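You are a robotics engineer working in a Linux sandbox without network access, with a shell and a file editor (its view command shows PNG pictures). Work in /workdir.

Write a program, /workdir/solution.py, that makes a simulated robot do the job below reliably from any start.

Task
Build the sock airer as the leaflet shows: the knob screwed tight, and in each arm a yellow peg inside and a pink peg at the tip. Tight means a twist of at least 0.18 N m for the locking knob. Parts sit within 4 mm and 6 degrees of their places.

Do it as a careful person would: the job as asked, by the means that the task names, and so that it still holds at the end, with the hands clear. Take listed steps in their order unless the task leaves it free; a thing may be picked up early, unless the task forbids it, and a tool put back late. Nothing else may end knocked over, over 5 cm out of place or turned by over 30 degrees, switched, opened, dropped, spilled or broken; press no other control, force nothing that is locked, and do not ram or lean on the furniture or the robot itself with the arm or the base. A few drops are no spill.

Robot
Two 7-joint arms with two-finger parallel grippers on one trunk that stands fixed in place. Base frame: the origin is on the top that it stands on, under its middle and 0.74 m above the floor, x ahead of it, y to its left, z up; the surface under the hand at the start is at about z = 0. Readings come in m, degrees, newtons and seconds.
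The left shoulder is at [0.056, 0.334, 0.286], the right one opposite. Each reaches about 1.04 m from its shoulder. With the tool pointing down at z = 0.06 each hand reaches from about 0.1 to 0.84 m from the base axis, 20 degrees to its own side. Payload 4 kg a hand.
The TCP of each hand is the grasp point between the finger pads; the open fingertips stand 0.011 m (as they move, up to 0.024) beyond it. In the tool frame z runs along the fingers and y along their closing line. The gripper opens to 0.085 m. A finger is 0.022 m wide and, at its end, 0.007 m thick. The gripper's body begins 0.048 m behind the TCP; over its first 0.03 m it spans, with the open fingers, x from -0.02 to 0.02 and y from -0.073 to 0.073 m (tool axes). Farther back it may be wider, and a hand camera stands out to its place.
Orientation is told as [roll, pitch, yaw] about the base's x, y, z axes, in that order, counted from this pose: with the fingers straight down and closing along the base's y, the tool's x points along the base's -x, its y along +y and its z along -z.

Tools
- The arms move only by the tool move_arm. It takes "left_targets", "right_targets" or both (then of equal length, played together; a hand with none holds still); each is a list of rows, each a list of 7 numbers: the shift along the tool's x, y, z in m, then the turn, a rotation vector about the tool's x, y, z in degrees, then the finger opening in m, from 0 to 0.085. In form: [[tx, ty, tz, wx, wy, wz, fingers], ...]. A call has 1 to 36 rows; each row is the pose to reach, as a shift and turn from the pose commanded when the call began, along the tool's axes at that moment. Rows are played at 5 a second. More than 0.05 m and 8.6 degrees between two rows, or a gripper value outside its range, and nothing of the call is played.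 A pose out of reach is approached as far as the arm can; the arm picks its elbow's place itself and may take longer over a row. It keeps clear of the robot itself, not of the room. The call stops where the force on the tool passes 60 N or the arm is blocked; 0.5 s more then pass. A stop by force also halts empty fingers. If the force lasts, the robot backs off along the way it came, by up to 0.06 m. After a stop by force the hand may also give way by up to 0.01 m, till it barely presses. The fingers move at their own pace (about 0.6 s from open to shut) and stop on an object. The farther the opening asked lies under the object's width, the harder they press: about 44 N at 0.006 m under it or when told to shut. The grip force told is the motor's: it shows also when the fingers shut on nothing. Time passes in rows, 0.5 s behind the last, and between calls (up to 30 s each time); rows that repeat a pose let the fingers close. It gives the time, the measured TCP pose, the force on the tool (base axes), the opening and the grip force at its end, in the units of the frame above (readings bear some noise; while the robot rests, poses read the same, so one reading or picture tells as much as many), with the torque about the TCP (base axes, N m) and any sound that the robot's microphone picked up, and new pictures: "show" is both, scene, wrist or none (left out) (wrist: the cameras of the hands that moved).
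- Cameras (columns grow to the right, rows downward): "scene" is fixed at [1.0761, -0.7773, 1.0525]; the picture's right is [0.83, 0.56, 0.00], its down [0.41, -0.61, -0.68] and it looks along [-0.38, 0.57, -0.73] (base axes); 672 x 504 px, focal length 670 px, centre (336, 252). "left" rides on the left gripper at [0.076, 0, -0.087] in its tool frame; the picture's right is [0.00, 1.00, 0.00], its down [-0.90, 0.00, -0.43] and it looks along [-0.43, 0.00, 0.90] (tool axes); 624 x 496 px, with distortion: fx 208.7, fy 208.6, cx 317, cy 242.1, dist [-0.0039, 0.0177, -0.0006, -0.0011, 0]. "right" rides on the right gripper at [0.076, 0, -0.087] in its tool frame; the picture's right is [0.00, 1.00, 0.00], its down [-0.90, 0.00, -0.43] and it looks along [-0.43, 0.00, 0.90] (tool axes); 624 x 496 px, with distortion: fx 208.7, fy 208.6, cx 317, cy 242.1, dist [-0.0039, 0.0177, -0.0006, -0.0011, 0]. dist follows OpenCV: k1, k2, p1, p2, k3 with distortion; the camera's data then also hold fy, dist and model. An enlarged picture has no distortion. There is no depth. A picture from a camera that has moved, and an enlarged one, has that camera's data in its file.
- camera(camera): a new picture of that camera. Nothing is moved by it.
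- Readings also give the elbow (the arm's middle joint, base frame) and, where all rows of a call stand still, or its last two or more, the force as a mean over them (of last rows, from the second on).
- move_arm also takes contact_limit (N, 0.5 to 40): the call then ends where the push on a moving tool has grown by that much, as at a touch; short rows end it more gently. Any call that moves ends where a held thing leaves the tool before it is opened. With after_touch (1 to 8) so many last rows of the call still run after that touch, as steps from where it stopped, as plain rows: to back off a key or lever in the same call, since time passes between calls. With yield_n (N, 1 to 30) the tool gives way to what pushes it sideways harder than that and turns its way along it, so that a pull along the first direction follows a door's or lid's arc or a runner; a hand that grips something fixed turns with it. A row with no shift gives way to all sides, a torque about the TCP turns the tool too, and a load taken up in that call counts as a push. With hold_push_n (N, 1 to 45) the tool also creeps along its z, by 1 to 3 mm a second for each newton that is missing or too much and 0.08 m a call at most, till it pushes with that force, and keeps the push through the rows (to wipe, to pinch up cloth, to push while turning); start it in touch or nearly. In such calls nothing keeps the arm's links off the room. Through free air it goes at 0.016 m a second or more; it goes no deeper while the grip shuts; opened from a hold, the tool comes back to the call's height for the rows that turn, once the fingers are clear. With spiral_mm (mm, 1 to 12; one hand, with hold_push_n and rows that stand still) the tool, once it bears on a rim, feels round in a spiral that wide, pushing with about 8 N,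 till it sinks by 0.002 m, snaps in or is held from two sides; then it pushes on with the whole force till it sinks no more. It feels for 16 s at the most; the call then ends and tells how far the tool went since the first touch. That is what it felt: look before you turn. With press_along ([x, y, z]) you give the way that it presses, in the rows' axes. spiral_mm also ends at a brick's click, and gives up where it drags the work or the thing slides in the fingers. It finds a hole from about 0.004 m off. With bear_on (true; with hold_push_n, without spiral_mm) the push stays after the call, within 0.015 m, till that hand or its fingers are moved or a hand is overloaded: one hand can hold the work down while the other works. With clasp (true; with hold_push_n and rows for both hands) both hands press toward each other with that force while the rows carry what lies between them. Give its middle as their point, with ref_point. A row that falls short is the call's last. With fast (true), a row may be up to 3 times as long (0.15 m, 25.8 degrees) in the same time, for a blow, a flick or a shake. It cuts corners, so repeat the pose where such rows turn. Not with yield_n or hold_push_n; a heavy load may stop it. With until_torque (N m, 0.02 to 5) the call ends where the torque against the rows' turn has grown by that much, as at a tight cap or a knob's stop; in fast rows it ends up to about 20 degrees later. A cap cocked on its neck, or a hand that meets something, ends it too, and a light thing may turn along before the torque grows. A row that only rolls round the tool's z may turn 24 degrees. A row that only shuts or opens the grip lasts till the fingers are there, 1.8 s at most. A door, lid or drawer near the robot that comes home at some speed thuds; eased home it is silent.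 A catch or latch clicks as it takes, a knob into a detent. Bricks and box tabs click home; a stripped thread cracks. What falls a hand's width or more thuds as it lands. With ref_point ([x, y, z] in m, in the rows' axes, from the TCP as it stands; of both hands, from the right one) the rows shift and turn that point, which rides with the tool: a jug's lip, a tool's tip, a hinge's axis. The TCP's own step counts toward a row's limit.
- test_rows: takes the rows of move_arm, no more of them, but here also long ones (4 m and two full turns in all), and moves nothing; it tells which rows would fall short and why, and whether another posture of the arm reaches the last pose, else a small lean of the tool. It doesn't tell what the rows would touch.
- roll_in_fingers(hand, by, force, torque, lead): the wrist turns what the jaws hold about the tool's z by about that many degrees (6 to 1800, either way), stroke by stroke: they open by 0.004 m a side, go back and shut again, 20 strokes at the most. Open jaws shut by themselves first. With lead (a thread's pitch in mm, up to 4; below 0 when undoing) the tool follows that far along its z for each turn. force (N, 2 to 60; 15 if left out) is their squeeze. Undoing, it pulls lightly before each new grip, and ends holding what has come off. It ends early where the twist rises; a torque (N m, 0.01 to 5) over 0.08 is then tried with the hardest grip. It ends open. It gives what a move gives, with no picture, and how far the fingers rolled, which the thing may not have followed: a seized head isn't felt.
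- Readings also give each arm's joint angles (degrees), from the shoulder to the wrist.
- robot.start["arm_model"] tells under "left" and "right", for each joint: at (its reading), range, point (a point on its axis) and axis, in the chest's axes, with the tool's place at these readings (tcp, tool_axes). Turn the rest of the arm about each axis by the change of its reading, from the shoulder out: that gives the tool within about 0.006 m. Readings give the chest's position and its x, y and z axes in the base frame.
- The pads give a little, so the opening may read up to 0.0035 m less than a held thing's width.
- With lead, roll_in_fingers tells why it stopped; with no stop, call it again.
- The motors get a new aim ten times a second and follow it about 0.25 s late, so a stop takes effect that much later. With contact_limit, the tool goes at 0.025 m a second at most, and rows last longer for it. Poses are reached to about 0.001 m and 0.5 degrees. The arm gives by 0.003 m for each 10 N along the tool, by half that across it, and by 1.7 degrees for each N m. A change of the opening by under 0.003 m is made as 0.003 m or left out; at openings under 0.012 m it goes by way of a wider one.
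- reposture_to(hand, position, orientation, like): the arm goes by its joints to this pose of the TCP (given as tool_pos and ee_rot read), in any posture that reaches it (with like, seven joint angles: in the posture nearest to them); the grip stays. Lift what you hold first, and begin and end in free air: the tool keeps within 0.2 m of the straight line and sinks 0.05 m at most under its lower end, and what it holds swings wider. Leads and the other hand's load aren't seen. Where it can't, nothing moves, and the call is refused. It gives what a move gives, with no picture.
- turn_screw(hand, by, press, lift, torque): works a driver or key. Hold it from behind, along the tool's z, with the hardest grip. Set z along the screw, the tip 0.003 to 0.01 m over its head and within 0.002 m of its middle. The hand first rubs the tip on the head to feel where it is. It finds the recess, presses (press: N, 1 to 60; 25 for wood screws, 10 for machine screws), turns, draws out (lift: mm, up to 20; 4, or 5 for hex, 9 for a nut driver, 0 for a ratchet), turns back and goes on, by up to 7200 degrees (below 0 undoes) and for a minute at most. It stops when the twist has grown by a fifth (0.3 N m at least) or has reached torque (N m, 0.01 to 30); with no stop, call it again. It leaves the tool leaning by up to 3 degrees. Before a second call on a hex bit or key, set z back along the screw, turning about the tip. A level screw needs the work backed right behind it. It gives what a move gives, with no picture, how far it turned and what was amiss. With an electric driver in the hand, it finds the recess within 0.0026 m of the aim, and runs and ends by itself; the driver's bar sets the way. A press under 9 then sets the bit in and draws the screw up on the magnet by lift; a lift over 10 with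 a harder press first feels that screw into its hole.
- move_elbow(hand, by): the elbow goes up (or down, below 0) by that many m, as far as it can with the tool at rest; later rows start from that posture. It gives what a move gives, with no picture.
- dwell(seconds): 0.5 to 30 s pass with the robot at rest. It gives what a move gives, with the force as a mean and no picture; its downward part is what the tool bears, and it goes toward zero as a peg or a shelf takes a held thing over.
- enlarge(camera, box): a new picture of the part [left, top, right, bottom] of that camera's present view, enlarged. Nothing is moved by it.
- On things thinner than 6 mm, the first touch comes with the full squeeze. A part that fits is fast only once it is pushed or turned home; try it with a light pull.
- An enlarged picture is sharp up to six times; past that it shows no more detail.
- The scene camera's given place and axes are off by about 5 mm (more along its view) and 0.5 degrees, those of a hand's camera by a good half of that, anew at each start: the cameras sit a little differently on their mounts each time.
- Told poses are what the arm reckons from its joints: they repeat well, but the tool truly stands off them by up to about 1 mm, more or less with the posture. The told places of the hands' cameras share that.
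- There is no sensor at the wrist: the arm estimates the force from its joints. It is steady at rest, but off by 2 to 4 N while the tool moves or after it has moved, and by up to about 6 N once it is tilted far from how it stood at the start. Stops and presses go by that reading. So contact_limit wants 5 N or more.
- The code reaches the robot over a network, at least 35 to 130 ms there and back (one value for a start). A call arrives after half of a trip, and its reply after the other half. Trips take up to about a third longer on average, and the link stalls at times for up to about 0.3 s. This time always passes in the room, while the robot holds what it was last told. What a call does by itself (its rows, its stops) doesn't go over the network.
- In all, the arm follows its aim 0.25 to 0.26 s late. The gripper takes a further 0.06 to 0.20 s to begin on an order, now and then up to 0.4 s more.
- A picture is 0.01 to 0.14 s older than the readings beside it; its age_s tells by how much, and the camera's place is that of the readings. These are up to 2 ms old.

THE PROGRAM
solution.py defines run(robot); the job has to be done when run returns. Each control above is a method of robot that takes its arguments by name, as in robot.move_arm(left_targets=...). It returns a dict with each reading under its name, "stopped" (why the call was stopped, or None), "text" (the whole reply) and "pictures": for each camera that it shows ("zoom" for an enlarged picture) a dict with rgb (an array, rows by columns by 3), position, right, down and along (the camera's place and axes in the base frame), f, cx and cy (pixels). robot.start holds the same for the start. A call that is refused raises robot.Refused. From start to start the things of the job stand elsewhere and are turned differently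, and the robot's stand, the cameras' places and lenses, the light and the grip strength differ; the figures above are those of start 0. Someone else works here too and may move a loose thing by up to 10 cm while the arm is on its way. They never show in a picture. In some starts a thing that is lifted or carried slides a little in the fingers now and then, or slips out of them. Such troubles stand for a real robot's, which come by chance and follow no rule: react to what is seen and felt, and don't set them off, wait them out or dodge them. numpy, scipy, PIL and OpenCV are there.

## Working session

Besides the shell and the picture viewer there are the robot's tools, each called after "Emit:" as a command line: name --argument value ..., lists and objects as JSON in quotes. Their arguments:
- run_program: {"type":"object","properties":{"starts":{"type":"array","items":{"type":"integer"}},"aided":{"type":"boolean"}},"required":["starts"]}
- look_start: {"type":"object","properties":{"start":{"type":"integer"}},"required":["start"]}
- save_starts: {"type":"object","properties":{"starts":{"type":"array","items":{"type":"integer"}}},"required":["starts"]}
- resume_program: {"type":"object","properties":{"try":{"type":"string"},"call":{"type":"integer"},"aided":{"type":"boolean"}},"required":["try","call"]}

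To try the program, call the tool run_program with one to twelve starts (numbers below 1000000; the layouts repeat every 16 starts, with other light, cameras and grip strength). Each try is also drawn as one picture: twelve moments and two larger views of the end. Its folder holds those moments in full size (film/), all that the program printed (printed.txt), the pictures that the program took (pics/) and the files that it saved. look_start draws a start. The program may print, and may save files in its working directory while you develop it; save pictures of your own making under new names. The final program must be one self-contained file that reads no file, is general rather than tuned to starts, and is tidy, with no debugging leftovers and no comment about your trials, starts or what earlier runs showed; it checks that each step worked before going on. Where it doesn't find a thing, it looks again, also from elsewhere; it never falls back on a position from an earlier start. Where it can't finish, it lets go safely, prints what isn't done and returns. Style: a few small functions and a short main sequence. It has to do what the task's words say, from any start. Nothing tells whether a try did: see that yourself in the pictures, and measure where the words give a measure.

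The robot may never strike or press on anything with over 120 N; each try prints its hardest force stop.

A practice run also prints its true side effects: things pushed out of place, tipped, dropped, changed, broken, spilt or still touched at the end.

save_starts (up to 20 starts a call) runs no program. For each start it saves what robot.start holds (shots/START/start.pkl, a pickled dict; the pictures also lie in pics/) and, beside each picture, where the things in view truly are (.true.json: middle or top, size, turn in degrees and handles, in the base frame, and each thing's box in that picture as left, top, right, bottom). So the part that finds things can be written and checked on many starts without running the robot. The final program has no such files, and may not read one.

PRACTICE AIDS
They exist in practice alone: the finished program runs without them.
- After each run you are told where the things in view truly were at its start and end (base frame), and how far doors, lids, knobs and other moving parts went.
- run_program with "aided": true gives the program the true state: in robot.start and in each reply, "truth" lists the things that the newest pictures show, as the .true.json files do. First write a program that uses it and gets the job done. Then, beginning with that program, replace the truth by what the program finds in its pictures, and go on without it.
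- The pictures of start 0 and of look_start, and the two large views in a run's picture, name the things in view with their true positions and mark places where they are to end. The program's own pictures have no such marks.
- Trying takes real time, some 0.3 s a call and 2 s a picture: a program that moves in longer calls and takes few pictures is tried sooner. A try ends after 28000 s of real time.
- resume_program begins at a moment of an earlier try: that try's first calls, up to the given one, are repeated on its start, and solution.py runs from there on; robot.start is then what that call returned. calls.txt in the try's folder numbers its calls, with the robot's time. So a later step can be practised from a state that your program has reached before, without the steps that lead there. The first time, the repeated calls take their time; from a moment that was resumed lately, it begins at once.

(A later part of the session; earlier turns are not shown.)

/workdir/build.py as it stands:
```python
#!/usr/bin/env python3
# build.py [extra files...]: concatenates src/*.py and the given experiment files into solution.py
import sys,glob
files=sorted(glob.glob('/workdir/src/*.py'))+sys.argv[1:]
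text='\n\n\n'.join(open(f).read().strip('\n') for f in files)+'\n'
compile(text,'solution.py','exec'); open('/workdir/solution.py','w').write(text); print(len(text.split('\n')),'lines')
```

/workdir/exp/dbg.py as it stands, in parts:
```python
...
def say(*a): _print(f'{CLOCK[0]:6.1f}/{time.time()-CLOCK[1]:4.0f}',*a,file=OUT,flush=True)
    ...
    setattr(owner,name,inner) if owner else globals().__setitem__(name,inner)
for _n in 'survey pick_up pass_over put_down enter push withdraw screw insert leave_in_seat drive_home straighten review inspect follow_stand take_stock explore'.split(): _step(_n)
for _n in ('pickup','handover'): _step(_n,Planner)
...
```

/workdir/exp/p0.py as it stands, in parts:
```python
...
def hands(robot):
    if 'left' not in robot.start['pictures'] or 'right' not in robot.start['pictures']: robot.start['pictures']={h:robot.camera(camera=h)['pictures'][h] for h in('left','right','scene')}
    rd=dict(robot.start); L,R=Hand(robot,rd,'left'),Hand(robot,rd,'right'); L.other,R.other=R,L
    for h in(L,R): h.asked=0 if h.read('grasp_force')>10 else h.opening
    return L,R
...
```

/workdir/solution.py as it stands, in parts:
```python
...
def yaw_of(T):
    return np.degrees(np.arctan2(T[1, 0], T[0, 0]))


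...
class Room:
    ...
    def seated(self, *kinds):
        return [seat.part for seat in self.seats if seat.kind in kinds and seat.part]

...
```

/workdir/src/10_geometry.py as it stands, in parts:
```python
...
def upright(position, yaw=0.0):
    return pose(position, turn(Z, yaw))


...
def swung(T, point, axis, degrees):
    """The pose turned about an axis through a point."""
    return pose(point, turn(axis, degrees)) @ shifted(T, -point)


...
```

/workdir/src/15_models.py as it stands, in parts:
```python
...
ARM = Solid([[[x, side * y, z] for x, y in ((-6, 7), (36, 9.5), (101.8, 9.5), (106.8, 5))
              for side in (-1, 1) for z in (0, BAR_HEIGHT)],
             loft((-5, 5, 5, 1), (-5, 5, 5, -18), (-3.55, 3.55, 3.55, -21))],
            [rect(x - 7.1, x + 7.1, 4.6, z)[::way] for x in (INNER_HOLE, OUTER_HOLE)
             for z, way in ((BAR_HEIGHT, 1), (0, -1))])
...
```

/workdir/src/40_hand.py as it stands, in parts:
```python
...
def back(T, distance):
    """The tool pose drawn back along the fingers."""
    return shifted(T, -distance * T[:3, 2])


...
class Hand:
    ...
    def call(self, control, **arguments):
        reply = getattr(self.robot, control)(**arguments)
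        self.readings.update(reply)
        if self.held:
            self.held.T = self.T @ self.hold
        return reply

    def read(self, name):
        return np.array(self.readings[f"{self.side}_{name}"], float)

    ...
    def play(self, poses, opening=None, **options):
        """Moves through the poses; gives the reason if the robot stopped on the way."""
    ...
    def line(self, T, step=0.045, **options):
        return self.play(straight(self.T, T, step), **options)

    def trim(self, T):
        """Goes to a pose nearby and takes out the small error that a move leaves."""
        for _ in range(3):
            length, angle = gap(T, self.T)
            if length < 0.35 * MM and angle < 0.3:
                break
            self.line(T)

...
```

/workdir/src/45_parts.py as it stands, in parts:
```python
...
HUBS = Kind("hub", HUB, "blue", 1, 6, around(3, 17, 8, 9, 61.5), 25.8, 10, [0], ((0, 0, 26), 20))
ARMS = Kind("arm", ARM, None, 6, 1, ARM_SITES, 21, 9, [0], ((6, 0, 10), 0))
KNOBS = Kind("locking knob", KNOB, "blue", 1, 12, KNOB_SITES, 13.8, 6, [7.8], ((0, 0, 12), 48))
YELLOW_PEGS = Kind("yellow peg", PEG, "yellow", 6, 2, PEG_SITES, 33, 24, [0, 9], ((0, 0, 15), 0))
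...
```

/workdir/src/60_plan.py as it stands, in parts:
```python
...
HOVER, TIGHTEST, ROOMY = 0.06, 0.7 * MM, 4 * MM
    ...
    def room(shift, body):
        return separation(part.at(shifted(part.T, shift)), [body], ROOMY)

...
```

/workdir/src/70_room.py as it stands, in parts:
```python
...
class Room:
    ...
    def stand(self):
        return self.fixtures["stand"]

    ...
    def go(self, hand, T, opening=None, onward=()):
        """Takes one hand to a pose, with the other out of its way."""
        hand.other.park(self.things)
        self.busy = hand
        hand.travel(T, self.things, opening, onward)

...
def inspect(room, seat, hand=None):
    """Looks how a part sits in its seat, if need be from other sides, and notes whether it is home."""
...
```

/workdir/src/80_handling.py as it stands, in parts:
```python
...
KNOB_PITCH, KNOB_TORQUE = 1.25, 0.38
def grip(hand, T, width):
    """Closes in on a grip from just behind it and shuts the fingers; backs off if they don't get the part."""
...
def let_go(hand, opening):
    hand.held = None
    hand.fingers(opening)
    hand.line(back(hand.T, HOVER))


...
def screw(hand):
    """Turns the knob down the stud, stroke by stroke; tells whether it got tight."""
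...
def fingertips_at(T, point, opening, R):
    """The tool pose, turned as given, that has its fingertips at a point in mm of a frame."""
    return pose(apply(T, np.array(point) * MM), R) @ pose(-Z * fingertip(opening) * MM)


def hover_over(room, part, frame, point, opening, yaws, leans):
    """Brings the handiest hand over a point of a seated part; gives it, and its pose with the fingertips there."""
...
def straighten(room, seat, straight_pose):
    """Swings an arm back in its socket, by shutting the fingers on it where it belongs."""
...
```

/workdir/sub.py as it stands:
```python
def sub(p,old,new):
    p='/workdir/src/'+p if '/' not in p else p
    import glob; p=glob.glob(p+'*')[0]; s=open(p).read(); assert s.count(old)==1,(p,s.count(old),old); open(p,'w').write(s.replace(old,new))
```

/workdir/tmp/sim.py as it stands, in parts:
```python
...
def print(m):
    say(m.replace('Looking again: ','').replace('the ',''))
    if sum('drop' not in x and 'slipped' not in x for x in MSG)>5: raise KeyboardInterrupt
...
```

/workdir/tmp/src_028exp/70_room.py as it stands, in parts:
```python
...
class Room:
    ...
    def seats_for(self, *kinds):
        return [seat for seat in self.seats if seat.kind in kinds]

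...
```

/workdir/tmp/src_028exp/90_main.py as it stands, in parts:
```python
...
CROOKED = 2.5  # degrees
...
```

```bash
cd /workdir && cat tmp/t41.py
```

```text
import pickle,glob,numpy as np,sys
for d in sorted(glob.glob('runs/02[0-9]_start*')):
    try: L=pickle.load(open(d+'/log.pkl','rb'))
    except Exception: continue
    out=[]; st=None; hx=None
    for e in L:
        tr=e.get('truth')
        if not tr: continue
        th=tr if isinstance(tr,list) else tr['things']
        s=[t for t in th if t['name']=='airer stand']; h=[t for t in th if t['name']=='airer hub']
        if s: st=s[0]['yaw']
        if h and st is not None and abs(h[0]['centre'][2]-0.118)<0.002:
            v=(h[0]['yaw']-st+30)%60-30
            n=sum(n=='ARM' and T[2,3]>0.12 for n,T,c in e['things']); k=sum(n=='KNOB' and T[2,3]>0.12 for n,T,c in e['things']); p=sum(n=='PEG' and T[2,3]>0.12 for n,T,c in e['things'])
            if not out or out[-1][1]!=v: out.append((f'a{n}k{k}p{p}',v))
    print(d[5:],' '.join(f'{a}:{v:.0f}' for a,v in out[:3]),'..',' '.join(f'{a}:{v:.0f}' for a,v in out[3:][-2:]),'range',min([v for a,v in out],default=0),max([v for a,v in out],default=0))
```

```bash
cd /workdir && cat > tmp/t42.py <<'EOF'
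import glob,re,numpy as np
for d in sorted(glob.glob('runs/0[12][0-9]_start*')):
    try: L=open(d+'/trace.txt').read().split('\n')
    except Exception: continue
    out=[]
    for i,l in enumerate(L):
        if '<< screw' in l:
            a=[]
            for m in L[i:i+60]:
                if '>> screw' in m: break
                if 'review' in m and ' ARM ' in m and 'd=[' in m:
                    a.append(float(re.search(r'd=\[(.*?)\]',m).group(1).split()[-1]))
                    if len(a)==6: break
            tr=[m.split('truth')[1].strip() for m in L[i:i+8] if 'truth airer hub' in m]
            out.append((l.split()[-1], round(float(np.median(a)),1) if a else None))
    if out: print(d[5:],out[:4])
EOF
python3 tmp/t42.py; python3 tmp/t41.py
```

```text
017_start48 [('True', -0.9)]
017_start49 [('True', -0.1)]
017_start50 [('True', 0.1)]
017_start53 [('True', -3.1)]
020_start52 [('True', 0.9)]
020_start55 [('True', -0.3)]
020_start58 [('True', -0.2)]
020_start62 [('True', -0.2)]
023_start72 [('True', -0.8)]
024_start83 [('True', -0.1)]
024_start88 [('True', -0.1)]
024_start91 [('True', -0.2)]
024_start93 [('True', -0.5)]
025_start101 [('True', -0.7)]
025_start102 [('True', -2.8)]
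025_start104 [('True', -1.3)]
025_start105 [('True', -1.6)]
025_start106 [('True', -0.3)]
025_start108 [('True', -6.9)]
025_start96 [('True', -0.5)]
025_start98 [('True', -0.1)]
026_start101 [('True', -0.1)]
026_start110 [('True', -0.1)]
026_start111 [('True', -0.1)]
026_start117 [('True', -0.3)]
028_start134 [('True', -0.3), ('True', -3.0), ('True', -1.5), ('True', -1.0)]
028_start136 [('True', -0.5), ('True', -2.5), ('True', 0.2)]
028_start137 [('True', 4.5), ('True', 4.7), ('True', 3.9), ('True', 1.5)]
028_start138 [('True', -7.1), ('True', -3.3), ('True', -2.4), ('True', 0.1)]
020_start52 a0k0p0:17 a0k0p0:0 a0k0p0:1 .. a6k1p8:4 a6k1p9:2 range 0.0 17.0
020_start55 a0k0p0:-1 a0k0p0:0 a6k0p0:2 .. a6k1p8:0 a6k1p11:1 range -1.0 2.0
020_start58 a0k0p0:9 a0k0p0:0 a1k0p0:-1 .. a6k1p0:-1 a6k1p5:0 range -1.0 9.0
020_start62 a0k0p0:0 a3k0p0:-1 a3k0p0:0 .. a6k1p1:0 a6k1p2:-1 range -1.0 1.0
023_start67 a0k0p0:0 ..  range 0.0 0.0
023_start72 a0k0p0:16 a0k0p0:0 a2k0p0:-1 .. a5k0p0:-1 a6k0p0:0 range -1.0 16.0
023_start77 a0k0p0:0 a3k0p0:1 a3k0p0:0 .. a4k0p0:1 a5k0p0:0 range 0.0 1.0
024_start83 a0k0p0:12 a0k0p0:0 a3k0p0:1 .. a5k0p0:0 a6k1p2:-1 range -1.0 12.0
024_start88 a0k0p0:16 a0k0p0:0 a1k0p0:-1 .. a6k0p0:2 a6k1p3:3 range -1.0 16.0
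024_start91 a0k0p0:-7 a0k0p0:0 a3k0p0:-1 .. a3k0p0:0 a6k1p12:1 range -7.0 1.0
024_start93 a0k0p0:0 a4k0p0:1 a4k0p0:0 .. a6k1p0:-2 a6k1p5:-1 range -2.0 1.0
025_start101 a0k0p0:-6 a0k0p0:0 a1k0p0:-1 .. a5k0p0:0 a6k1p8:1 range -6.0 1.0
025_start102 a0k0p0:-17 a0k0p0:0 a5k0p0:-1 .. a6k1p0:0 a6k1p12:-1 range -17.0 0.0
025_start104 a0k0p0:16 a0k0p0:0 a2k0p0:-1 .. a2k0p0:0 range -1.0 16.0
025_start105 a0k0p0:16 a0k0p0:-1 a1k0p0:0 .. a6k1p5:0 a6k1p7:1 range -1.0 16.0
025_start106 a0k0p0:9 a0k0p0:0 a2k0p0:-4 .. a5k0p0:0 a6k1p11:1 range -4.0 9.0
025_start108 a0k0p0:-23 a0k0p0:0 a3k0p0:2 .. a6k1p8:0 a6k1p10:-1 range -23.0 2.0
025_start96 a0k0p0:23 a0k0p0:-1 a1k0p0:0 .. a6k1p0:-1 a6k1p7:0 range -4.0 23.0
025_start98 a0k0p0:27 a0k0p0:0 a2k0p0:1 .. a6k1p10:0 a6k1p11:-1 range -1.0 27.0
026_start101 a0k0p0:-6 a0k0p0:0 a4k0p0:3 .. a6k1p11:1 a6k1p12:0 range -6.0 3.0
026_start110 a0k0p0:-1 a2k0p0:2 a2k0p0:4 .. a3k0p0:1 a5k0p0:2 range -1.0 4.0
026_start111 a0k0p0:8 a0k0p0:0 a2k0p0:1 .. a3k0p0:0 range 0.0 8.0
026_start117 a0k0p0:-6 a0k0p0:0 a1k0p0:-2 .. a1k0p0:-1 a2k0p0:0 range -6.0 0.0
028_start134 a0k0p0:-17 a0k0p0:-1 a0k0p0:0 .. a6k1p12:-1 a6k1p12:0 range -17.0 5.0
028_start136 a0k0p0:16 a0k0p0:-1 a1k0p0:0 .. a6k1p10:-2 a6k1p12:-1 range -2.0 16.0
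028_start137 a0k0p0:16 a0k0p0:0 a4k0p0:-1 .. a6k1p0:1 a6k1p0:0 range -1.0 16.0
028_start138 a0k0p0:9 a0k0p0:0 a1k0p0:-1 .. a6k1p6:1 a6k1p6:0 range -6.0 9.0
```

```bash
cd /workdir && cat src/45_parts.py; cat src/40_hand.py
```

```text
# ---------------------------------------------------------------- parts, their grips and their seats

Grasp = namedtuple("Grasp", "T width cost family")
Offset = namedtuple("Offset", "aside above angle spin")
Site = namedtuple("Site", "centre across up half_across half_up width cost")


class Kind:
    """One kind of part, with lengths in mm.

    Spins are the turns that leave it the same. Entry is how far it goes into its seat, under a push of up to
    force newtons, and shorts are how far from home the hand may leave it. From there it is driven home
    with the fingertips at a point and an opening.
    """

    def __init__(self, name, solid, colour, count, spins, sites, entry, force, shorts, drive):
        self.name, self.solid, self.colour, self.count, self.sites = name, solid, colour, count, sites
        self.spins = [upright((0, 0, 0), 360 * k / spins) for k in range(spins)]
        self.entry, self.force, self.shorts, self.drive = entry * MM, force, np.array(shorts) * MM, drive

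    @cached_property
    def grasps(self):
        """Tool poses in the part's frame: all round each pair of faces, with the pads at several depths.

        Those cost more in which the pads cover little, or the camera sees a peg end-on.
        """
        result = []
        for number, site in enumerate(self.sites):
            face = np.array([a * site.half_across * site.across + b * site.half_up * site.up
                             for a, b in itertools.product(np.linspace(-0.9, 0.9, 10), repeat=2)])
            closing = np.cross(site.across, site.up)
            for angle, y in itertools.product(range(0, 360, 15), (1, -1)):
                z = turn(closing, angle) @ -site.up
                R = np.c_[np.cross(y * closing, z), y * closing, z]
                for aside, depth in itertools.product((0, -7, 7), (-1, 1.5, 3.5, 5.5, 8, 12)):
                    covered = np.mean((np.abs(face @ R[:, 0] - aside) < 11) & (face @ z < depth))
                    tcp = (site.centre + R @ [aside, 0, depth - fingertip(site.width)]) * MM
                    if covered > 0.28:
                        cost = site.cost + 4 * (1 - covered) ** 2 + 0.1 * abs(aside) + 0.02 * abs(depth - 5.5)
                        if self.solid is PEG:
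                            cost += 2 * ramp(abs(unit(tcp + R @ CAMERA[:3, 3] + Z * 0.03)[2]), 0.9, 0.98)
                        result.append(Grasp(pose(tcp, R), round(site.width), cost, (number, angle, y)))
        return result

    @cached_property
    def grasp_table(self):
        return np.array([g.T for g in self.grasps]), np.array([g.cost for g in self.grasps])


def around(count, z, half_across, half_up, width, cost=0.0):
    """Gripping sites across a part's upright axis, in evenly spread directions."""
    return [Site(Z * z, turn(Z, 180 * k / count) @ Y, Z, half_across, half_up, width, cost) for k in range(count)]


PEG_SITES = [Site(Z * 7.5, X, Z, 9.5, 6.5, 12, 0), Site(Z * 7.5, Y, Z, 5, 6.5, 21, 0.6),
             Site(Z * -16, X, Z, 6.5, 8, 8, 0.6), Site(Z * -16, Y, Z, 4, 8, 13, 0.6), Site(Z * -9, X, Y, 3.5, 2.7, 48, 4)]
ARM_SITES = [*(Site(X * x + Z * 5, X, Z, 11, 5, width, cost)
               for x, width, cost in ((8, 16, 1.5), (47, 19, 0), (68, 19, 0.8), (90, 19, 1.6))),
             *(Site(X * x + Z * 5, X, Y, 11, 9, 10, cost) for x, cost in ((22, 0.4), (47, 0), (70, 0.3), (94, 0.6))),
             *(Site(X * x + Z * 5, X, turn(X, roll) @ Z, 11, 1.5, 21.5, 4) for x in (47, 68) for roll in (-28, 28)),
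             *around(2, -11, 5, 7, 10, 1.5)]
KNOB_SITES = around(6, 15, 3, 7, 33) + around(6, 2, 3, 2, 54, 1.5)

HUBS = Kind("hub", HUB, "blue", 1, 6, around(3, 17, 8, 9, 61.5), 25.8, 10, [0], ((0, 0, 26), 20))
ARMS = Kind("arm", ARM, None, 6, 1, ARM_SITES, 21, 9, [0], ((6, 0, 10), 0))
KNOBS = Kind("locking knob", KNOB, "blue", 1, 12, KNOB_SITES, 13.8, 6, [7.8], ((0, 0, 12), 48))
YELLOW_PEGS = Kind("yellow peg", PEG, "yellow", 6, 2, PEG_SITES, 33, 24, [0, 9], ((0, 0, 15), 0))
PINK_PEGS = Kind("pink peg", PEG, "pink", 6, 2, PEG_SITES, 33, 24, [0, 9], ((0, 0, 15), 0))
KINDS = [HUBS, ARMS, KNOBS, YELLOW_PEGS, PINK_PEGS]


class Part(Body):
    def __init__(self, kind, T):
        super().__init__(kind.solid, T, kind.colour)
        self.kind, self.mishaps = kind, 0


class Seat:
    """A place for a part on the body that takes it: a position in mm and a turn, in that body's frame."""

    def __init__(self, kind, holder, position, yaw=0.0):
        self.kind, self.holder, self.part, self.home, self.drives = kind, holder, None, False, 0
        self.place = upright((0, 0, 0), yaw) @ pose(np.array(position) * MM)

    @property
    def T(self):
        return self.holder.T @ self.place

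    @property
    def slack(self):
        """How high a part may seem to stand and still count as home: more so once it has been driven in."""
        return min((1.0 if self.kind.solid is PEG else 2.0) + 1.2 * self.drives, 3.2) * MM

    def offset(self, T):
        """How a part at a pose stands to the seat: metres aside, metres above, degrees turned, and the nearest spin."""
        spin = min(self.kind.spins, key=lambda spin: gap(T, self.T @ spin)[1])
        shift = T[:3, 3] - self.T[:3, 3]
        return Offset(np.linalg.norm(shift[:2]), shift[2], tilt_of(T) if self.kind is KNOBS else gap(T, self.T @ spin)[1], spin)
# ---------------------------------------------------------------- hands

OPEN, LOW = 85, 0.22
CAMERA = pose((0.076, 0, -0.087), np.c_[Y, unit([-0.903, 0, -0.43]), unit([-0.43, 0, 0.903])])


class Trouble(Exception):
    """A step did not go as planned."""


class Slipped(Trouble):
    """The fingers have shut on nothing where they held a part."""


def back(T, distance):
    """The tool pose drawn back along the fingers."""
    return shifted(T, -distance * T[:3, 2])


def straight(A, B, step=0.045):
    """Rows on the straight way from pose A to pose B, without A."""
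    length, angle = gap(A, B)
    count = max(1, int(np.ceil(max(length / step, angle / 8.2))))
    return [nudged(A, difference(B, A) * k / count) for k in range(1, count + 1)]


def through(poses):
    """Rows on straight ways from the first pose through the others."""
    return [T for A, B in zip(poses, poses[1:]) if not np.allclose(A, B) for T in straight(A, B)]


def swings(A, B):
    """Two ways from pose A to pose B that turn about the vertical, one each way round."""
    D = B[:3, :3] @ A[:3, :3].T
    yaw = np.degrees(np.arctan2(D[1, 0] - D[0, 1], D[0, 0] + D[1, 1]))
    rest = difference(pose(B[:3, 3], turn(Z, -yaw) @ B[:3, :3]), A)
    for angle in np.radians([yaw, yaw - np.copysign(360, yaw)]):
        count = 1 + int(max(np.linalg.norm(rest[:3]) / 0.04, np.hypot(angle, np.linalg.norm(rest[3:])) / 0.135))
        yield [nudged(nudged(A, rest * s), np.r_[0, 0, 0, 0, 0, angle * s]) for s in np.linspace(0, 1, count + 1)]


class Hand:
    """One arm with its gripper and its camera. Openings are in mm."""

    def __init__(self, robot, readings, side):
        self.robot, self.readings, self.side = robot, readings, side
        self.kinematics, self.lens = Kinematics(robot.start, side), robot.start["pictures"][side]
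        self.column = Body(COLUMN, pose(self.kinematics.shoulder * [1, 1, 0]))
        self.mount, self.white, self.calibrated = np.eye(4), np.ones(3), False
        self.asked, self.held, self.hold, self.other, self.descent = OPEN, None, None, None, []

    def call(self, control, **arguments):
        reply = getattr(self.robot, control)(**arguments)
        self.readings.update(reply)
        if self.held:
            self.held.T = self.T @ self.hold
        return reply

    def read(self, name):
        return np.array(self.readings[f"{self.side}_{name}"], float)

    @property
    def T(self):
        return pose(self.read("tool_pos"), Rotation.from_euler("xyz", self.read("ee_rot"), True).as_matrix() @ DOWN)

    @property
    def opening(self):
        return int(np.clip(round(float(self.read("opening")) / MM), 0, OPEN))

    @property
    def posture(self):
        return self.read("joint angles")

    @property
    def force(self):
        return self.read("wrist_force")

    def limbs(self, q):
        """The forearm and the upper arm in a posture."""
        joints = self.kinematics.forward(q[None])[1][0]
        shoulder, elbow, wrist = self.kinematics.shoulder, joints[3], joints[5]
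        return [Body(FOREARM, pointing(elbow, wrist - elbow)), Body(UPPER_ARM, pointing(shoulder, elbow - shoulder))]

    @property
    def bodies(self):
        return [Body(gripper(self.opening), self.T), *self.limbs(self.posture), self.column]

    def lookout(self, inward=-30, pitch=0):
        """A high pose ahead of the shoulder, turned toward the other hand by so many degrees."""
        ahead = turn(Z, inward if self.side == "right" else -inward)
        return pose(self.column.T[:3, 3] + ahead @ [0.42 + pitch / 500, 0, 0.36], ahead @ turn(Z, 180) @ DOWN @ turn(Y, pitch))

    @cached_property
    def parked_posture(self):
        return next(self.postures([self.lookout()], ()))

    @cached_property
    def parked_bodies(self):
        return [Body(gripper(OPEN), self.lookout()), *self.limbs(self.parked_posture), self.column]

    def take(self, part):
        """From now on the part rides with the tool, where it is now."""
        self.held, self.hold = part, inverse(self.T) @ part.T

    def play(self, poses, opening=None, **options):
        """Moves through the poses; gives the reason if the robot stopped on the way."""
        self.asked = self.asked if opening is None else min(opening, OPEN)
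        for first in range(0, len(poses), 36):
            rows = [[*map(float, np.r_[D[:3, 3], np.degrees(rotvec(D[:3, :3]))]), self.asked * MM]
                    for D in inverse(self.T) @ np.array(poses[first:first + 36])]
            stopped = self.call("move_arm", **{f"{self.side}_targets": rows}, **options)["stopped"]
            if self.held and self.opening < 4:
                raise Slipped("the part slipped out of the fingers")
            if stopped:
                return stopped
        return None

    def line(self, T, step=0.045, **options):
        return self.play(straight(self.T, T, step), **options)

    def trim(self, T):
        """Goes to a pose nearby and takes out the small error that a move leaves."""
        for _ in range(3):
            length, angle = gap(T, self.T)
            if length < 0.35 * MM and angle < 0.3:
                break
            self.line(T)

    def fingers(self, opening):
        self.play([self.T], opening)

    def limb_room(self, q, obstacles, limit):
        return min(clearance(limb, [body for body in obstacles if body is not self.column], limit) for limb in self.limbs(q))

    def tool_room(self, T, obstacles, limit):
        """How far the gripper and what it holds keep from the obstacles at a pose."""
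        moving = [Body(gripper(max(self.opening, self.asked)), T)] + ([self.held.at(T @ self.hold)] if self.held else [])
        return min(clearance(body, [*obstacles, self.column], limit) for body in moving)

    def postures(self, poses, obstacles):
        """Postures that reach the first pose and go on to the others with the limbs clear, the easiest first."""
        swivels = np.array([0.0, -20, 20, -40, 40, -65, 65])
        goals = np.repeat(np.array(poses)[:, None], len(swivels), axis=1)
        chain = [self.kinematics.solve(goals[0], swivels)]
        for T in goals[1:]:
            chain.append(self.kinematics.settle(chain[-1], T, 4))
        margin = np.min([self.kinematics.margin(q, T) for q, T in zip(chain, goals)], axis=0)
        for i in np.argsort(np.abs(swivels) / 4 - np.minimum(margin, 20))[:4]:
            if margin[i] > 5 and all(self.limb_room(q[i], obstacles, 0.02) > 0.015 for q in chain):
                yield chain[0][i]

    def reaches(self, poses, obstacles):
        return next(self.postures(poses, obstacles), None) is not None

    def routes(self, start, goal):
        """Rows from pose to pose, over the things on the table or else direct, with the wrist kept in reach."""
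        ends = self.kinematics.stretch(np.array([start, goal]))
        for lead, height in itertools.product((0, 0.1), (0.23, 0.32, 0.42, 0.0)):
            first, last = (back(T, lead * (T[2, 3] < LOW - 0.02)) for T in (start, goal))
            for swing in swings(*(shifted(T, Z * max(0, height - T[2, 3])) for T in (first, last))):
                way = [start]
                for T in (first, *self.kinematics.within(np.array(swing), min(0.3, *ends), max(0.69, *ends)), last):
                    if min(np.dot(gap(T, end), (1, MM)) for end in (way[-1], goal)) > 0.002:
                        way.append(T)
                yield through([*way, goal]) or [goal]

    def passable(self, start, posture, rows, obstacles, onward=()):
        """Whether on these rows from a pose and posture the joints stay in range and nothing is touched."""
        poses, postures = rows + through([rows[-1], *onward]), [posture]
        for T in poses:
            postures.append(self.kinematics.settle(postures[-1][None], T[None], 2)[0])
        margins = self.kinematics.margin(np.array(postures), np.array([start, *poses]))
        if margins[1:].min() < min(3, margins[0] - 1) or np.abs(np.diff(postures, axis=0)).max() > 30:
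            return False
        here, there = (self.tool_room(T, obstacles, 0.012) - 0.002 for T in (start, rows[-1]))
        limbs_need = self.limb_room(posture, obstacles, 0.004) - 0.002
        return (all(self.tool_room(T, obstacles, 0.012) > min(here, max(there, 0)) for T in rows)
                and all(self.limb_room(q, obstacles, 0.004) > limbs_need for q in postures[1:]))

    def route(self, start, posture, goal, obstacles, onward=()):
        return next((rows for rows in self.routes(start, goal) if self.passable(start, posture, rows, obstacles, onward)), None)

    def travel(self, goal, things, opening=None, onward=()):
        """Goes to a pose in free air, in a posture from which the onward poses can be reached."""
        obstacles = [thing for thing in things if thing is not self.held] + self.other.bodies
        self.asked = self.asked if opening is None or self.held else min(opening, OPEN)
        rows = self.route(self.T, self.posture, goal, obstacles, onward) or self.change_posture(goal, obstacles, onward)
        for T in rows or ():
            self.descent = [T] if T[2, 3] > LOW else [*self.descent, T]
        if not rows or self.play(rows) or gap(self.T, goal)[0] > 0.01:
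            raise Trouble(f"the {self.side} hand found no way to its goal")

    def high(self, T, far=0.66):
        """The pose raised well over the table, with the wrist at most so far from the shoulder."""
        return self.kinematics.within(shifted(T, Z * max(0, 0.36 - T[2, 3]))[None], 0.33, far)[0]

    def rise(self, obstacles):
        """Goes high over the table, if need be after a step aside, or else gently back the way that it came down."""
        asides = [self.T] + [shifted(self.T, turn(Z, way) @ (0.08, 0, 0)) for way in range(0, 360, 45)]
        ways = (straight(self.T, T, 0.02) + rows for T in asides for rows in self.routes(T, self.high(T)))
        if rows := next((rows for rows in ways if self.passable(self.T, self.posture, rows, obstacles)), None):
            self.play(rows)
        elif self.T[2, 3] < LOW:
            self.play(through([self.T, *self.descent[::-1]]), contact_limit=8)

    def change_posture(self, goal, obstacles, onward):
        """Goes by the joints, high over the table, to a posture from which a route leads to the goal, and gives that."""
        self.rise(obstacles)
        for above in (self.high(goal, far) for far in (0.66, 0.55, 0.45)):
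            for q in self.postures([above], obstacles) if self.tool_room(above, obstacles, 0.02) > 0.015 else ():
                if (rows := self.route(above, q, goal, obstacles, onward)) and self.repose(above, q, obstacles):
                    return through([self.T, above]) + rows
        return None

    def repose(self, T, q, obstacles):
        """Goes by the joints to a pose and posture, in one leg or three, if that way is clear; tells whether it did."""
        postures = np.linspace(self.posture, q, 13)[1:]
        way = list(zip([*self.kinematics.forward(postures[:-1])[0], T], postures))
        if all(self.tool_room(P, obstacles, 0.02) > 0.015 and self.limb_room(like, obstacles, MM) > 0 for P, like in way):
            for legs in (way[-1:], way[3::4]):
                with contextlib.suppress(self.robot.Refused):
                    for P, like in legs:
                        self.call("reposture_to", hand=self.side, position=P[:3, 3].tolist(), like=like.tolist(),
                                  orientation=Rotation.from_matrix(P[:3, :3] @ DOWN).as_euler("xyz", True).tolist())
                    return True
        return False

    def park(self, things):
        """Goes out of the other hand's way, with the elbow too."""
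        if gap(self.T, self.lookout())[0] > 0.01:
            self.travel(self.lookout(), things)
            if gap(self.bodies[1].T, self.parked_bodies[1].T)[0] > 0.02:
                self.repose(self.lookout(), self.parked_posture, [thing for thing in things if thing is not self.held])

    def look(self, point=None, radius=1.0):
        """A picture of the surroundings of a point, or of all that the camera sees."""
        x, y, depth = Z if point is None else apply(inverse(self.T @ CAMERA @ self.mount), point)
        size, scale = np.array(self.lens["rgb"].shape[1::-1]), self.lens["f"] / max(depth, 0.02)
        half = size / size[1] * np.clip(np.inf if point is None else radius * scale, size[1] / 12, size[1] / 2)
        centre = np.clip([x * scale + self.lens["cx"], y * scale + self.lens["cy"]], half, size - half)
        reply = self.call("enlarge", camera=self.side, box=[int(v) for v in np.r_[centre - half, centre + half]])
        return View(reply["pictures"]["zoom"], self.mount, self.white, self.bodies[:1] + self.other.bodies)

    def vantages(self, point, distance, things, pitches=(0, -25, 20, -45)):
        """Tool poses from which the camera sees a point clear of the fingers, the handiest first."""
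        poses = []
        for yaw, pitch in itertools.product(range(0, 360, 30), pitches):
            R = turn(Z, yaw) @ DOWN @ turn(Y, pitch)
            poses.append(pose(point - R @ (distance * unit([-0.2, 0, 1]) + CAMERA[:3, 3]), R))
        poses = np.array(poses)
        cost = self.kinematics.strain(poses) + [gap(T, self.T)[1] / 60 for T in poses]
        obstacles = [thing for thing in things if thing not in (self.held, self.other.held)] + self.other.parked_bodies
        for i in np.argsort(cost)[:np.isfinite(cost).sum()]:
            if self.tool_room(poses[i], obstacles, 0.02) > 0.015 and self.reaches([poses[i]], obstacles):
                yield poses[i]
```

```bash
cd /workdir && cp tmp/src_028exp/* src/ && cp tmp/src_027/80_handling.py src/ && cat sub.py && python3 - <<'EOF'
from sub import sub
sub('80','''KNOB_PITCH, KNOB_TORQUE = 1.25, 0.38
''','''KNOB_PITCH, KNOB_TORQUE = 1.25, 0.38
HUB_PLAY = 9  # degrees that an arm goes round to either side before the stand turns along
''')
sub('80','''def drive_home(room, seat):
    """Presses a part that stands proud into its seat with the fingertips, or screws the knob down."""
    part, (point, opening) = seat.part, seat.kind.drive
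    hand, T = hover_over(room, part, part.T, point, opening, range(0, 360, 30), (0,) if part.kind is KNOBS else (0, -15, 15))
    inspect(room, seat, hand)
    T = fingertips_at(part.T, point, opening, T[:3, :3])
    room.go(hand, back(T, HOVER), opening, [T])
    seat.drives, tight = seat.drives + 1, True
    if part.kind is KNOBS:
        hand.trim(back(T, 0.02))
        hand.line(T, contact_limit=8)
        tight = screw(hand)
    else:
''','''def approach(room, seat):
    """Looks at a seated part and brings the fingers over it, or round the knob; gives the hand and its pose at the part."""
    part, (point, opening) = seat.part, seat.kind.drive
    hand, T = hover_over(room, part, part.T, point, opening, range(0, 360, 30), (0,) if part.kind is KNOBS else (0, -15, 15))
    inspect(room, seat, hand)
    T, seat.home = fingertips_at(part.T, point, opening, T[:3, :3]), False
    room.go(hand, back(T, HOVER), opening, [T])
    if part.kind is KNOBS:
        hand.trim(back(T, 0.02))
        hand.line(T, contact_limit=8)
    return hand, T


def drive_home(room, seat):
    """Presses a part that stands proud into its seat with the fingertips, or screws the knob down."""
    hand, T = approach(room, seat)
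    part, seat.drives, tight = seat.part, seat.drives + 1, True
    if part.kind is KNOBS:
        tight = screw(hand)
    else:
''')
sub('80','''def straighten(room, seat, straight_pose):
    """Swings an arm back in its socket, by shutting the fingers on it where it belongs."""
    seat.drives += 1
    hand, T = hover_over(room, seat.part, straight_pose, (72, 0, 0), 42, (0, 180), (0, -20, 20, -40, 40))
    grip(hand, T, 19)
    hand.trim(T)
    let_go(hand, 42)
''','''def straighten(room, seat, rocking=()):
    """Shuts the fingers on an arm where it belongs, which swings it back in its socket, and rocks it about the stand."""
    seat.drives += 1
    hand, T = hover_over(room, seat.part, seat.T, (72, 0, 0), 48, (0, 180), (0, -20, 20, -40, 40))
    grip(hand, T, 19)
    for angle in rocking:
        hand.line(swung(T, room.stand.T[:3, 3], Z, angle), 0.005, contact_limit=15)
    hand.trim(T)
    let_go(hand, 48)


def centre_hub(room, seat):
    """Slackens the knob and rocks the hub to both sides, which leaves the stand's hexagon in the middle of its play."""
    seat.drives += 1
    for knob_seat in room.seats_for(KNOBS):
        hand, _ = approach(room, knob_seat)
        hand.call("roll_in_fingers", hand=hand.side, by=-240, lead=-KNOB_PITCH, force=40)
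        let_go(hand, hand.asked)
    arm_seat = min(room.seats_for(ARMS), key=lambda other: other.drives + np.linalg.norm(other.part.middle - X * 0.35))
    straighten(room, arm_seat, (HUB_PLAY, 0, -HUB_PLAY, 0))
    room.stand.T = room.stand.T @ upright((0, 0, 0), seat.swing)
''')
sub('90','''    crooked = [seat for seat in room.seats_for(HUBS, ARMS) if abs(seat.swing) > CROOKED and seat.drives < 4]
    for seat in crooked:
        straighten(room, seat)
''','''    movable = room.seats_for(ARMS) if YELLOW_PEGS in kinds else room.seats_for(HUBS, ARMS)
    crooked = [seat for seat in movable if abs(seat.swing) > CROOKED[seat.kind] and seat.drives < 4]
    for seat in crooked[::-1]:
        (centre_hub if seat.kind is HUBS else straighten)(room, seat)
''')
sub('90','CROOKED = 2.5  # degrees','CROOKED = {HUBS: 3.2, ARMS: 2.5}  # degrees')
EOF
cat src/90_main.py | head -40; grep -n "def swung" -A6 src/10_geometry.py; grep -n "SOCKET_RADIUS" src/*.py
```

```text
def sub(p,old,new):
    p='/workdir/src/'+p if '/' not in p else p
    import glob; p=glob.glob(p+'*')[0]; s=open(p).read(); assert s.count(old)==1,(p,s.count(old),old); open(p,'w').write(s.replace(old,new))
# ---------------------------------------------------------------- the job

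CROOKED = {HUBS: 3.2, ARMS: 2.5}  # degrees


def next_step(room, kind):
    """Does the next thing that brings a part of this kind nearer to its seat."""
    holding = [hand for hand in room.hands if hand.held]
    proud = [seat for seat in room.seats_for(kind) if seat.part and not seat.home]
    if holding:
        deliver(room, holding[0])
    elif proud:
        drive_home(room, proud[0])
    elif room.lying(kind) and not room.stale:
        pick_up(room, kind)
    else:
        survey(room, kind)
        if not room.lying(kind):
            raise Trouble(f"no {kind.name} is in sight")


def in_order(room, kinds):
    """Reviews the airer and straightens its hub and arms; tells whether all parts of these kinds were as they should be."""
    review(room)
    movable = room.seats_for(ARMS) if YELLOW_PEGS in kinds else room.seats_for(HUBS, ARMS)
    crooked = [seat for seat in movable if abs(seat.swing) > CROOKED[seat.kind] and seat.drives < 4]
    for seat in crooked[::-1]:
        (centre_hub if seat.kind is HUBS else straighten)(room, seat)
    return not crooked and not any(room.unfinished(kind) for kind in kinds)


def take_stock(room):
    """After a mishap: notes what has left the fingers and draws the hands away from the work."""
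    for hand in room.hands:
        if hand.held and hand.opening < 4:
            room.leads.append((hand.held.middle, hand.held.kind))
            hand.held = None
        elif hand.held:
            hand.held.mishaps += 1
        rows = straight(hand.T, shifted(hand.T, Z * 0.04), 0.01)
52:def swung(T, point, axis, degrees):
53-    """The pose turned about an axis through a point."""
54-    return pose(point, turn(axis, degrees)) @ shifted(T, -point)
55-
56-
57-def nudged(T, x):
58-    """The pose shifted by x[:3] and turned about its own origin by x[3:], in base axes."""
src/15_models.py:3:COLLAR_TOP, STUD_TOP, HUB_HEIGHT, BAR_HEIGHT, SOCKET_RADIUS = 104.6, 154.4, 26.0, 10.0, 22.75
src/15_models.py:14:            + sixfold(rect(SOCKET_RADIUS - 6.5, SOCKET_RADIUS + 6.5, 6.5, HUB_HEIGHT)))
src/70_room.py:71:            self.seats += [Seat(kind, *self.seated(HUBS), (SOCKET_RADIUS, 0, HUB_HEIGHT), 60 * k) for k in range(6)]
```

```bash
cd /workdir && python3 - <<'EOF'
from sub import sub
sub('80','''    hand, T = hover_over(room, seat.part, seat.T, (72, 0, 0), 48, (0, 180), (0, -20, 20, -40, 40))
''','''    frame = seat.part.T @ upright((0, 0, 0), -seat.swing)
    hand, T = hover_over(room, seat.part, frame, (72, 0, 0), 48, (0, 180), (0, -20, 20, -40, 40))
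''')
EOF
sed -i 's/drive_home straighten review/drive_home straighten centre_hub review/' exp/dbg.py
cat > exp/twist.py <<'EOF'
_in_order=in_order; DONE=set()
def state(room,label):
    tr=room.hands[0].readings.get('truth'); th=(tr if isinstance(tr,list) else tr['things']) if tr else []
    say('STATE',label,'model',np.round([s.swing for s in room.seats_for(HUBS,ARMS)],1),'stand',round(yaw_of(room.stand.T)%60,1),'truth',[(t['name'][6:],t['yaw']%60) for t in th if t['name'].startswith('airer')])
_review=review
def review(room): _review(room); state(room,'review')
def twist(room,a):
    arm=min(room.seated(ARMS),key=lambda p:np.linalg.norm(p.middle-X*0.35)); c=room.stand.T[:3,3]; say('TWIST',a)
    hand,T=hover_over(room,arm,arm.T,(72,0,0),50,(0,180),(0,-20,20,-40,40)); grip(hand,T,19)
    hand.line(swung(T,c,Z,a),0.005); let_go(hand,50); review(room)
    for s in room.seats_for(HUBS,ARMS): s.drives=0
def in_order(room,kinds):
    n=len(kinds)
    if n==2 and 'a' not in DONE: DONE.add('a'); review(room); twist(room,6)
    ok=_in_order(room,kinds)
    if ok and n==2 and 'b' not in DONE: DONE.add('b'); twist(room,-7); return True
    if ok and n==3 and 'c' not in DONE: DONE.add('c'); twist(room,-9); return False
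    if ok and n==3: raise KeyboardInterrupt
    return ok
EOF
python3 build.py exp/dbg.py exp/twist.py && python3 -m pyflakes solution.py 2>/dev/null | head; python3 -c "import ast;ast.parse(open('solution.py').read())"
```

```text
2310 lines
```

Emit:
run_program --starts '[139,140,141,142]' --aided true

```text
start 139: the program ran to its end; ended at 813 s after 435 calls; force stops 0; side effects: none; picture: runs/031_start139/film.png
truly, at the start (base frame, m): airer stand middle [0.52, -0.084, 0.077], turned -84.0 degrees; airer hub middle [0.445, 0.145, 0.017], turned 90.0 degrees; airer arm middle [0.628, -0.402, 0.023], turned 96.0 degrees; yellow sock peg middle [0.615, 0.129, 0.029], turned 90.0 degrees; pink sock peg middle [0.615, 0.173, 0.029], turned 90.0 degrees; airer arm middle [0.557, -0.312, 0.008], turned -19.0 degrees; yellow sock peg middle [0.615, 0.217, 0.029], turned 90.0 degrees; pink sock peg middle [0.615, 0.261, 0.029], turned 90.0 degrees; airer arm middle [0.542, -0.442, 0.023], turned -70.0 degrees; yellow sock peg middle [0.57, 0.173, 0.029], turned 90.0 degrees; pink sock peg middle [0.57, 0.129, 0.029], turned 90.0 degrees; airer arm middle [0.491, -0.417, 0.023], turned 96.0 degrees; yellow sock peg middle [0.57, 0.261, 0.029], turned 90.0 degrees; pink sock peg middle [0.57, 0.217, 0.029], turned 90.0 degrees; airer arm middle [0.445, -0.422, 0.023], turned 96.0 degrees; yellow sock peg middle [0.489, 0.026, 0.005], turned 176.0 degrees
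truly, at the end (base frame, m): airer stand middle [0.519, -0.084, 0.077], turned -85.0 degrees; airer hub middle [0.519, -0.084, 0.118], turned 30.0 degrees; airer arm middle [0.519, -0.01, 0.125], turned 90.0 degrees; yellow sock peg middle [0.615, 0.129, 0.029], turned 90.0 degrees; pink sock peg middle [0.615, 0.173, 0.029], turned 90.0 degrees; airer arm middle [0.456, -0.047, 0.125], turned 150.0 degrees; yellow sock peg middle [0.615, 0.217, 0.029], turned 90.0 degrees; pink sock peg middle [0.615, 0.261, 0.029], turned 90.0 degrees; airer arm middle [0.455, -0.121, 0.126], turned -150.0 degrees; yellow sock peg middle [0.57, 0.173, 0.029], turned 90.0 degrees; pink sock peg middle [0.57, 0.129, 0.029], turned 90.0 degrees; airer arm middle [0.519, -0.157, 0.126], turned -90.0 degrees; yellow sock peg middle [0.57, 0.261, 0.029], turned 90.0 degrees; pink sock peg middle [0.57, 0.217, 0.029], turned 90.0 degrees; airer arm middle [0.583, -0.047, 0.125], turned 30.0 degrees; yellow sock peg middle [0.489, 0.026, 0.005], turned 176.0 degrees
 real 991s

start 140: the program ran to its end; ended at 838 s after 465 calls; force stops 0; side effects: none; picture: runs/031_start140/film.png
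truly, at the start (base frame, m): airer stand middle [0.505, -0.126, 0.077], turned 137.0 degrees; airer hub middle [0.452, 0.119, 0.017], turned -126.0 degrees; airer arm middle [0.636, -0.363, 0.023], turned 99.0 degrees; yellow sock peg middle [0.615, 0.129, 0.029], turned 90.0 degrees; pink sock peg middle [0.615, 0.173, 0.029], turned 90.0 degrees; airer arm middle [0.591, -0.371, 0.023], turned 99.0 degrees; yellow sock peg middle [0.615, 0.217, 0.029], turned 90.0 degrees; pink sock peg middle [0.608, 0.371, 0.024], turned -70.0 degrees; airer arm middle [0.545, -0.378, 0.023], turned 99.0 degrees; yellow sock peg middle [0.57, 0.173, 0.029], turned 90.0 degrees; pink sock peg middle [0.57, 0.129, 0.029], turned 90.0 degrees; airer arm middle [0.502, -0.254, 0.01], turned 4.0 degrees; yellow sock peg middle [0.556, 0.369, 0.024], turned -77.0 degrees; pink sock peg middle [0.57, 0.217, 0.029], turned 90.0 degrees; airer arm middle [0.455, -0.392, 0.023], turned 99.0 degrees; yellow sock peg middle [0.523, 0.095, 0.028], turned 121.0 degrees
truly, at the end (base frame, m): airer stand middle [0.505, -0.123, 0.077], turned 136.0 degrees; airer hub middle [0.505, -0.123, 0.118], turned 133.0 degrees; airer arm middle [0.556, -0.177, 0.126], turned -47.0 degrees; yellow sock peg middle [0.615, 0.129, 0.029], turned 90.0 degrees; pink sock peg middle [0.615, 0.173, 0.029], turned 90.0 degrees; airer arm middle [0.455, -0.07, 0.126], turned 133.0 degrees; yellow sock peg middle [0.615, 0.217, 0.029], turned 90.0 degrees; pink sock peg middle [0.608, 0.371, 0.024], turned -70.0 degrees; airer arm middle [0.484, -0.194, 0.126], turned -107.0 degrees; yellow sock peg middle [0.57, 0.173, 0.029], turned 90.0 degrees; pink sock peg middle [0.57, 0.129, 0.029], turned 90.0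 degrees; airer arm middle [0.433, -0.14, 0.126], turned -167.0 degrees; yellow sock peg middle [0.556, 0.369, 0.024], turned -77.0 degrees; pink sock peg middle [0.57, 0.217, 0.029], turned 90.0 degrees; airer arm middle [0.527, -0.053, 0.125], turned 73.0 degrees; yellow sock peg middle [0.523, 0.095, 0.028], turned 121.0 degrees
 real 1018s

start 141: the program ran to its end; ended at 862 s after 473 calls; force stops 0; side effects: none; picture: runs/031_start141/film.png
truly, at the start (base frame, m): airer stand middle [0.409, -0.019, 0.077], turned 15.0 degrees; airer hub middle [0.147, 0.392, 0.013], turned 161.0 degrees; airer arm middle [0.741, -0.129, 0.022], turned -58.0 degrees; yellow sock peg middle [0.344, 0.243, 0.029], turned 135.0 degrees; pink sock peg middle [0.312, 0.274, 0.029], turned 135.0 degrees; airer arm middle [0.661, -0.014, 0.01], turned 30.0 degrees; yellow sock peg middle [0.281, 0.306, 0.029], turned 135.0 degrees; pink sock peg middle [0.25, 0.337, 0.029], turned 135.0 degrees; airer arm middle [0.662, -0.168, 0.023], turned 130.0 degrees; yellow sock peg middle [0.281, 0.243, 0.029], turned 135.0 degrees; pink sock peg middle [0.378, 0.156, 0.024], turned -167.0 degrees; airer arm middle [0.627, -0.198, 0.023], turned 130.0 degrees; yellow sock peg middle [0.218, 0.305, 0.029], turned 135.0 degrees; pink sock peg middle [0.25, 0.274, 0.029], turned 135.0 degrees; airer arm middle [0.592, -0.228, 0.023], turned 130.0 degrees; yellow sock peg middle [0.305, 0.093, 0.024], turned -172.0 degrees
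truly, at the end (base frame, m): airer stand middle [0.409, -0.017, 0.077], turned 14.0 degrees; airer hub middle [0.409, -0.017, 0.118], turned 12.0 degrees; airer arm middle [0.387, -0.087, 0.125], turned -108.0 degrees; yellow sock peg middle [0.344, 0.243, 0.029], turned 135.0 degrees; pink sock peg middle [0.312, 0.274, 0.029], turned 135.0 degrees; airer arm middle [0.337, -0.032, 0.126], turned -168.0 degrees; yellow sock peg middle [0.281, 0.306, 0.029], turned 135.0 degrees; pink sock peg middle [0.25, 0.337, 0.029], turned 135.0 degrees; airer arm middle [0.458, -0.072, 0.126], turned -48.0 degrees; yellow sock peg middle [0.281, 0.243, 0.029], turned 135.0 degrees; pink sock peg middle [0.378, 0.156, 0.024], turned -167.0 degrees; airer arm middle [0.36, 0.037, 0.125], turned 132.0 degrees; yellow sock peg middle [0.218, 0.305, 0.029], turned 135.0 degrees; pink sock peg middle [0.25, 0.274, 0.029], turned 135.0 degrees; airer arm middle [0.481, -0.001, 0.125], turned 12.0 degrees; yellow sock peg middle [0.305, 0.093, 0.024], turned -172.0 degrees
 real 1084s

start 142: the program ran to its end; ended at 832 s after 448 calls; force stops 0; side effects: none; picture: runs/031_start142/film.png
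truly, at the start (base frame, m): airer stand middle [0.478, 0.037, 0.077], turned 107.0 degrees; airer hub middle [0.156, 0.4, 0.013], turned -153.0 degrees; airer arm middle [0.751, -0.133, 0.023], turned 133.0 degrees; yellow sock peg middle [0.373, 0.187, 0.024], turned 80.0 degrees; pink sock peg middle [0.313, 0.274, 0.029], turned 135.0 degrees; airer arm middle [0.718, -0.164, 0.023], turned 133.0 degrees; yellow sock peg middle [0.281, 0.305, 0.029], turned 135.0 degrees; pink sock peg middle [0.25, 0.337, 0.029], turned 135.0 degrees; airer arm middle [0.684, -0.195, 0.023], turned 133.0 degrees; yellow sock peg middle [0.281, 0.243, 0.029], turned 135.0 degrees; pink sock peg middle [0.334, 0.15, 0.024], turned 119.0 degrees; airer arm middle [0.65, -0.226, 0.023], turned 133.0 degrees; yellow sock peg middle [0.218, 0.305, 0.029], turned 135.0 degrees; pink sock peg middle [0.25, 0.274, 0.029], turned 135.0 degrees; airer arm middle [0.617, -0.258, 0.023], turned 133.0 degrees; yellow sock peg middle [0.27, 0.143, 0.028], turned 101.0 degrees
truly, at the end (base frame, m): airer stand middle [0.476, 0.038, 0.077], turned 106.0 degrees; airer hub middle [0.476, 0.038, 0.118], turned -139.0 degrees; airer arm middle [0.421, -0.01, 0.126], turned -139.0 degrees; yellow sock peg middle [0.373, 0.187, 0.024], turned 80.0 degrees; pink sock peg middle [0.313, 0.274, 0.029], turned 135.0 degrees; airer arm middle [0.407, 0.062, 0.125], turned 161.0 degrees; yellow sock peg middle [0.281, 0.305, 0.029], turned 135.0 degrees; pink sock peg middle [0.25, 0.337, 0.029], turned 135.0 degrees; airer arm middle [0.546, 0.014, 0.125], turned -19.0 degrees; yellow sock peg middle [0.281, 0.243, 0.029], turned 135.0 degrees; pink sock peg middle [0.334, 0.15, 0.024], turned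 119.0 degrees; airer arm middle [0.462, 0.11, 0.125], turned 101.0 degrees; yellow sock peg middle [0.218, 0.305, 0.029], turned 135.0 degrees; pink sock peg middle [0.25, 0.274, 0.029], turned 135.0 degrees; airer arm middle [0.49, -0.034, 0.126], turned -79.0 degrees; yellow sock peg middle [0.27, 0.143, 0.028], turned 101.0 degrees
 real 1022s
```

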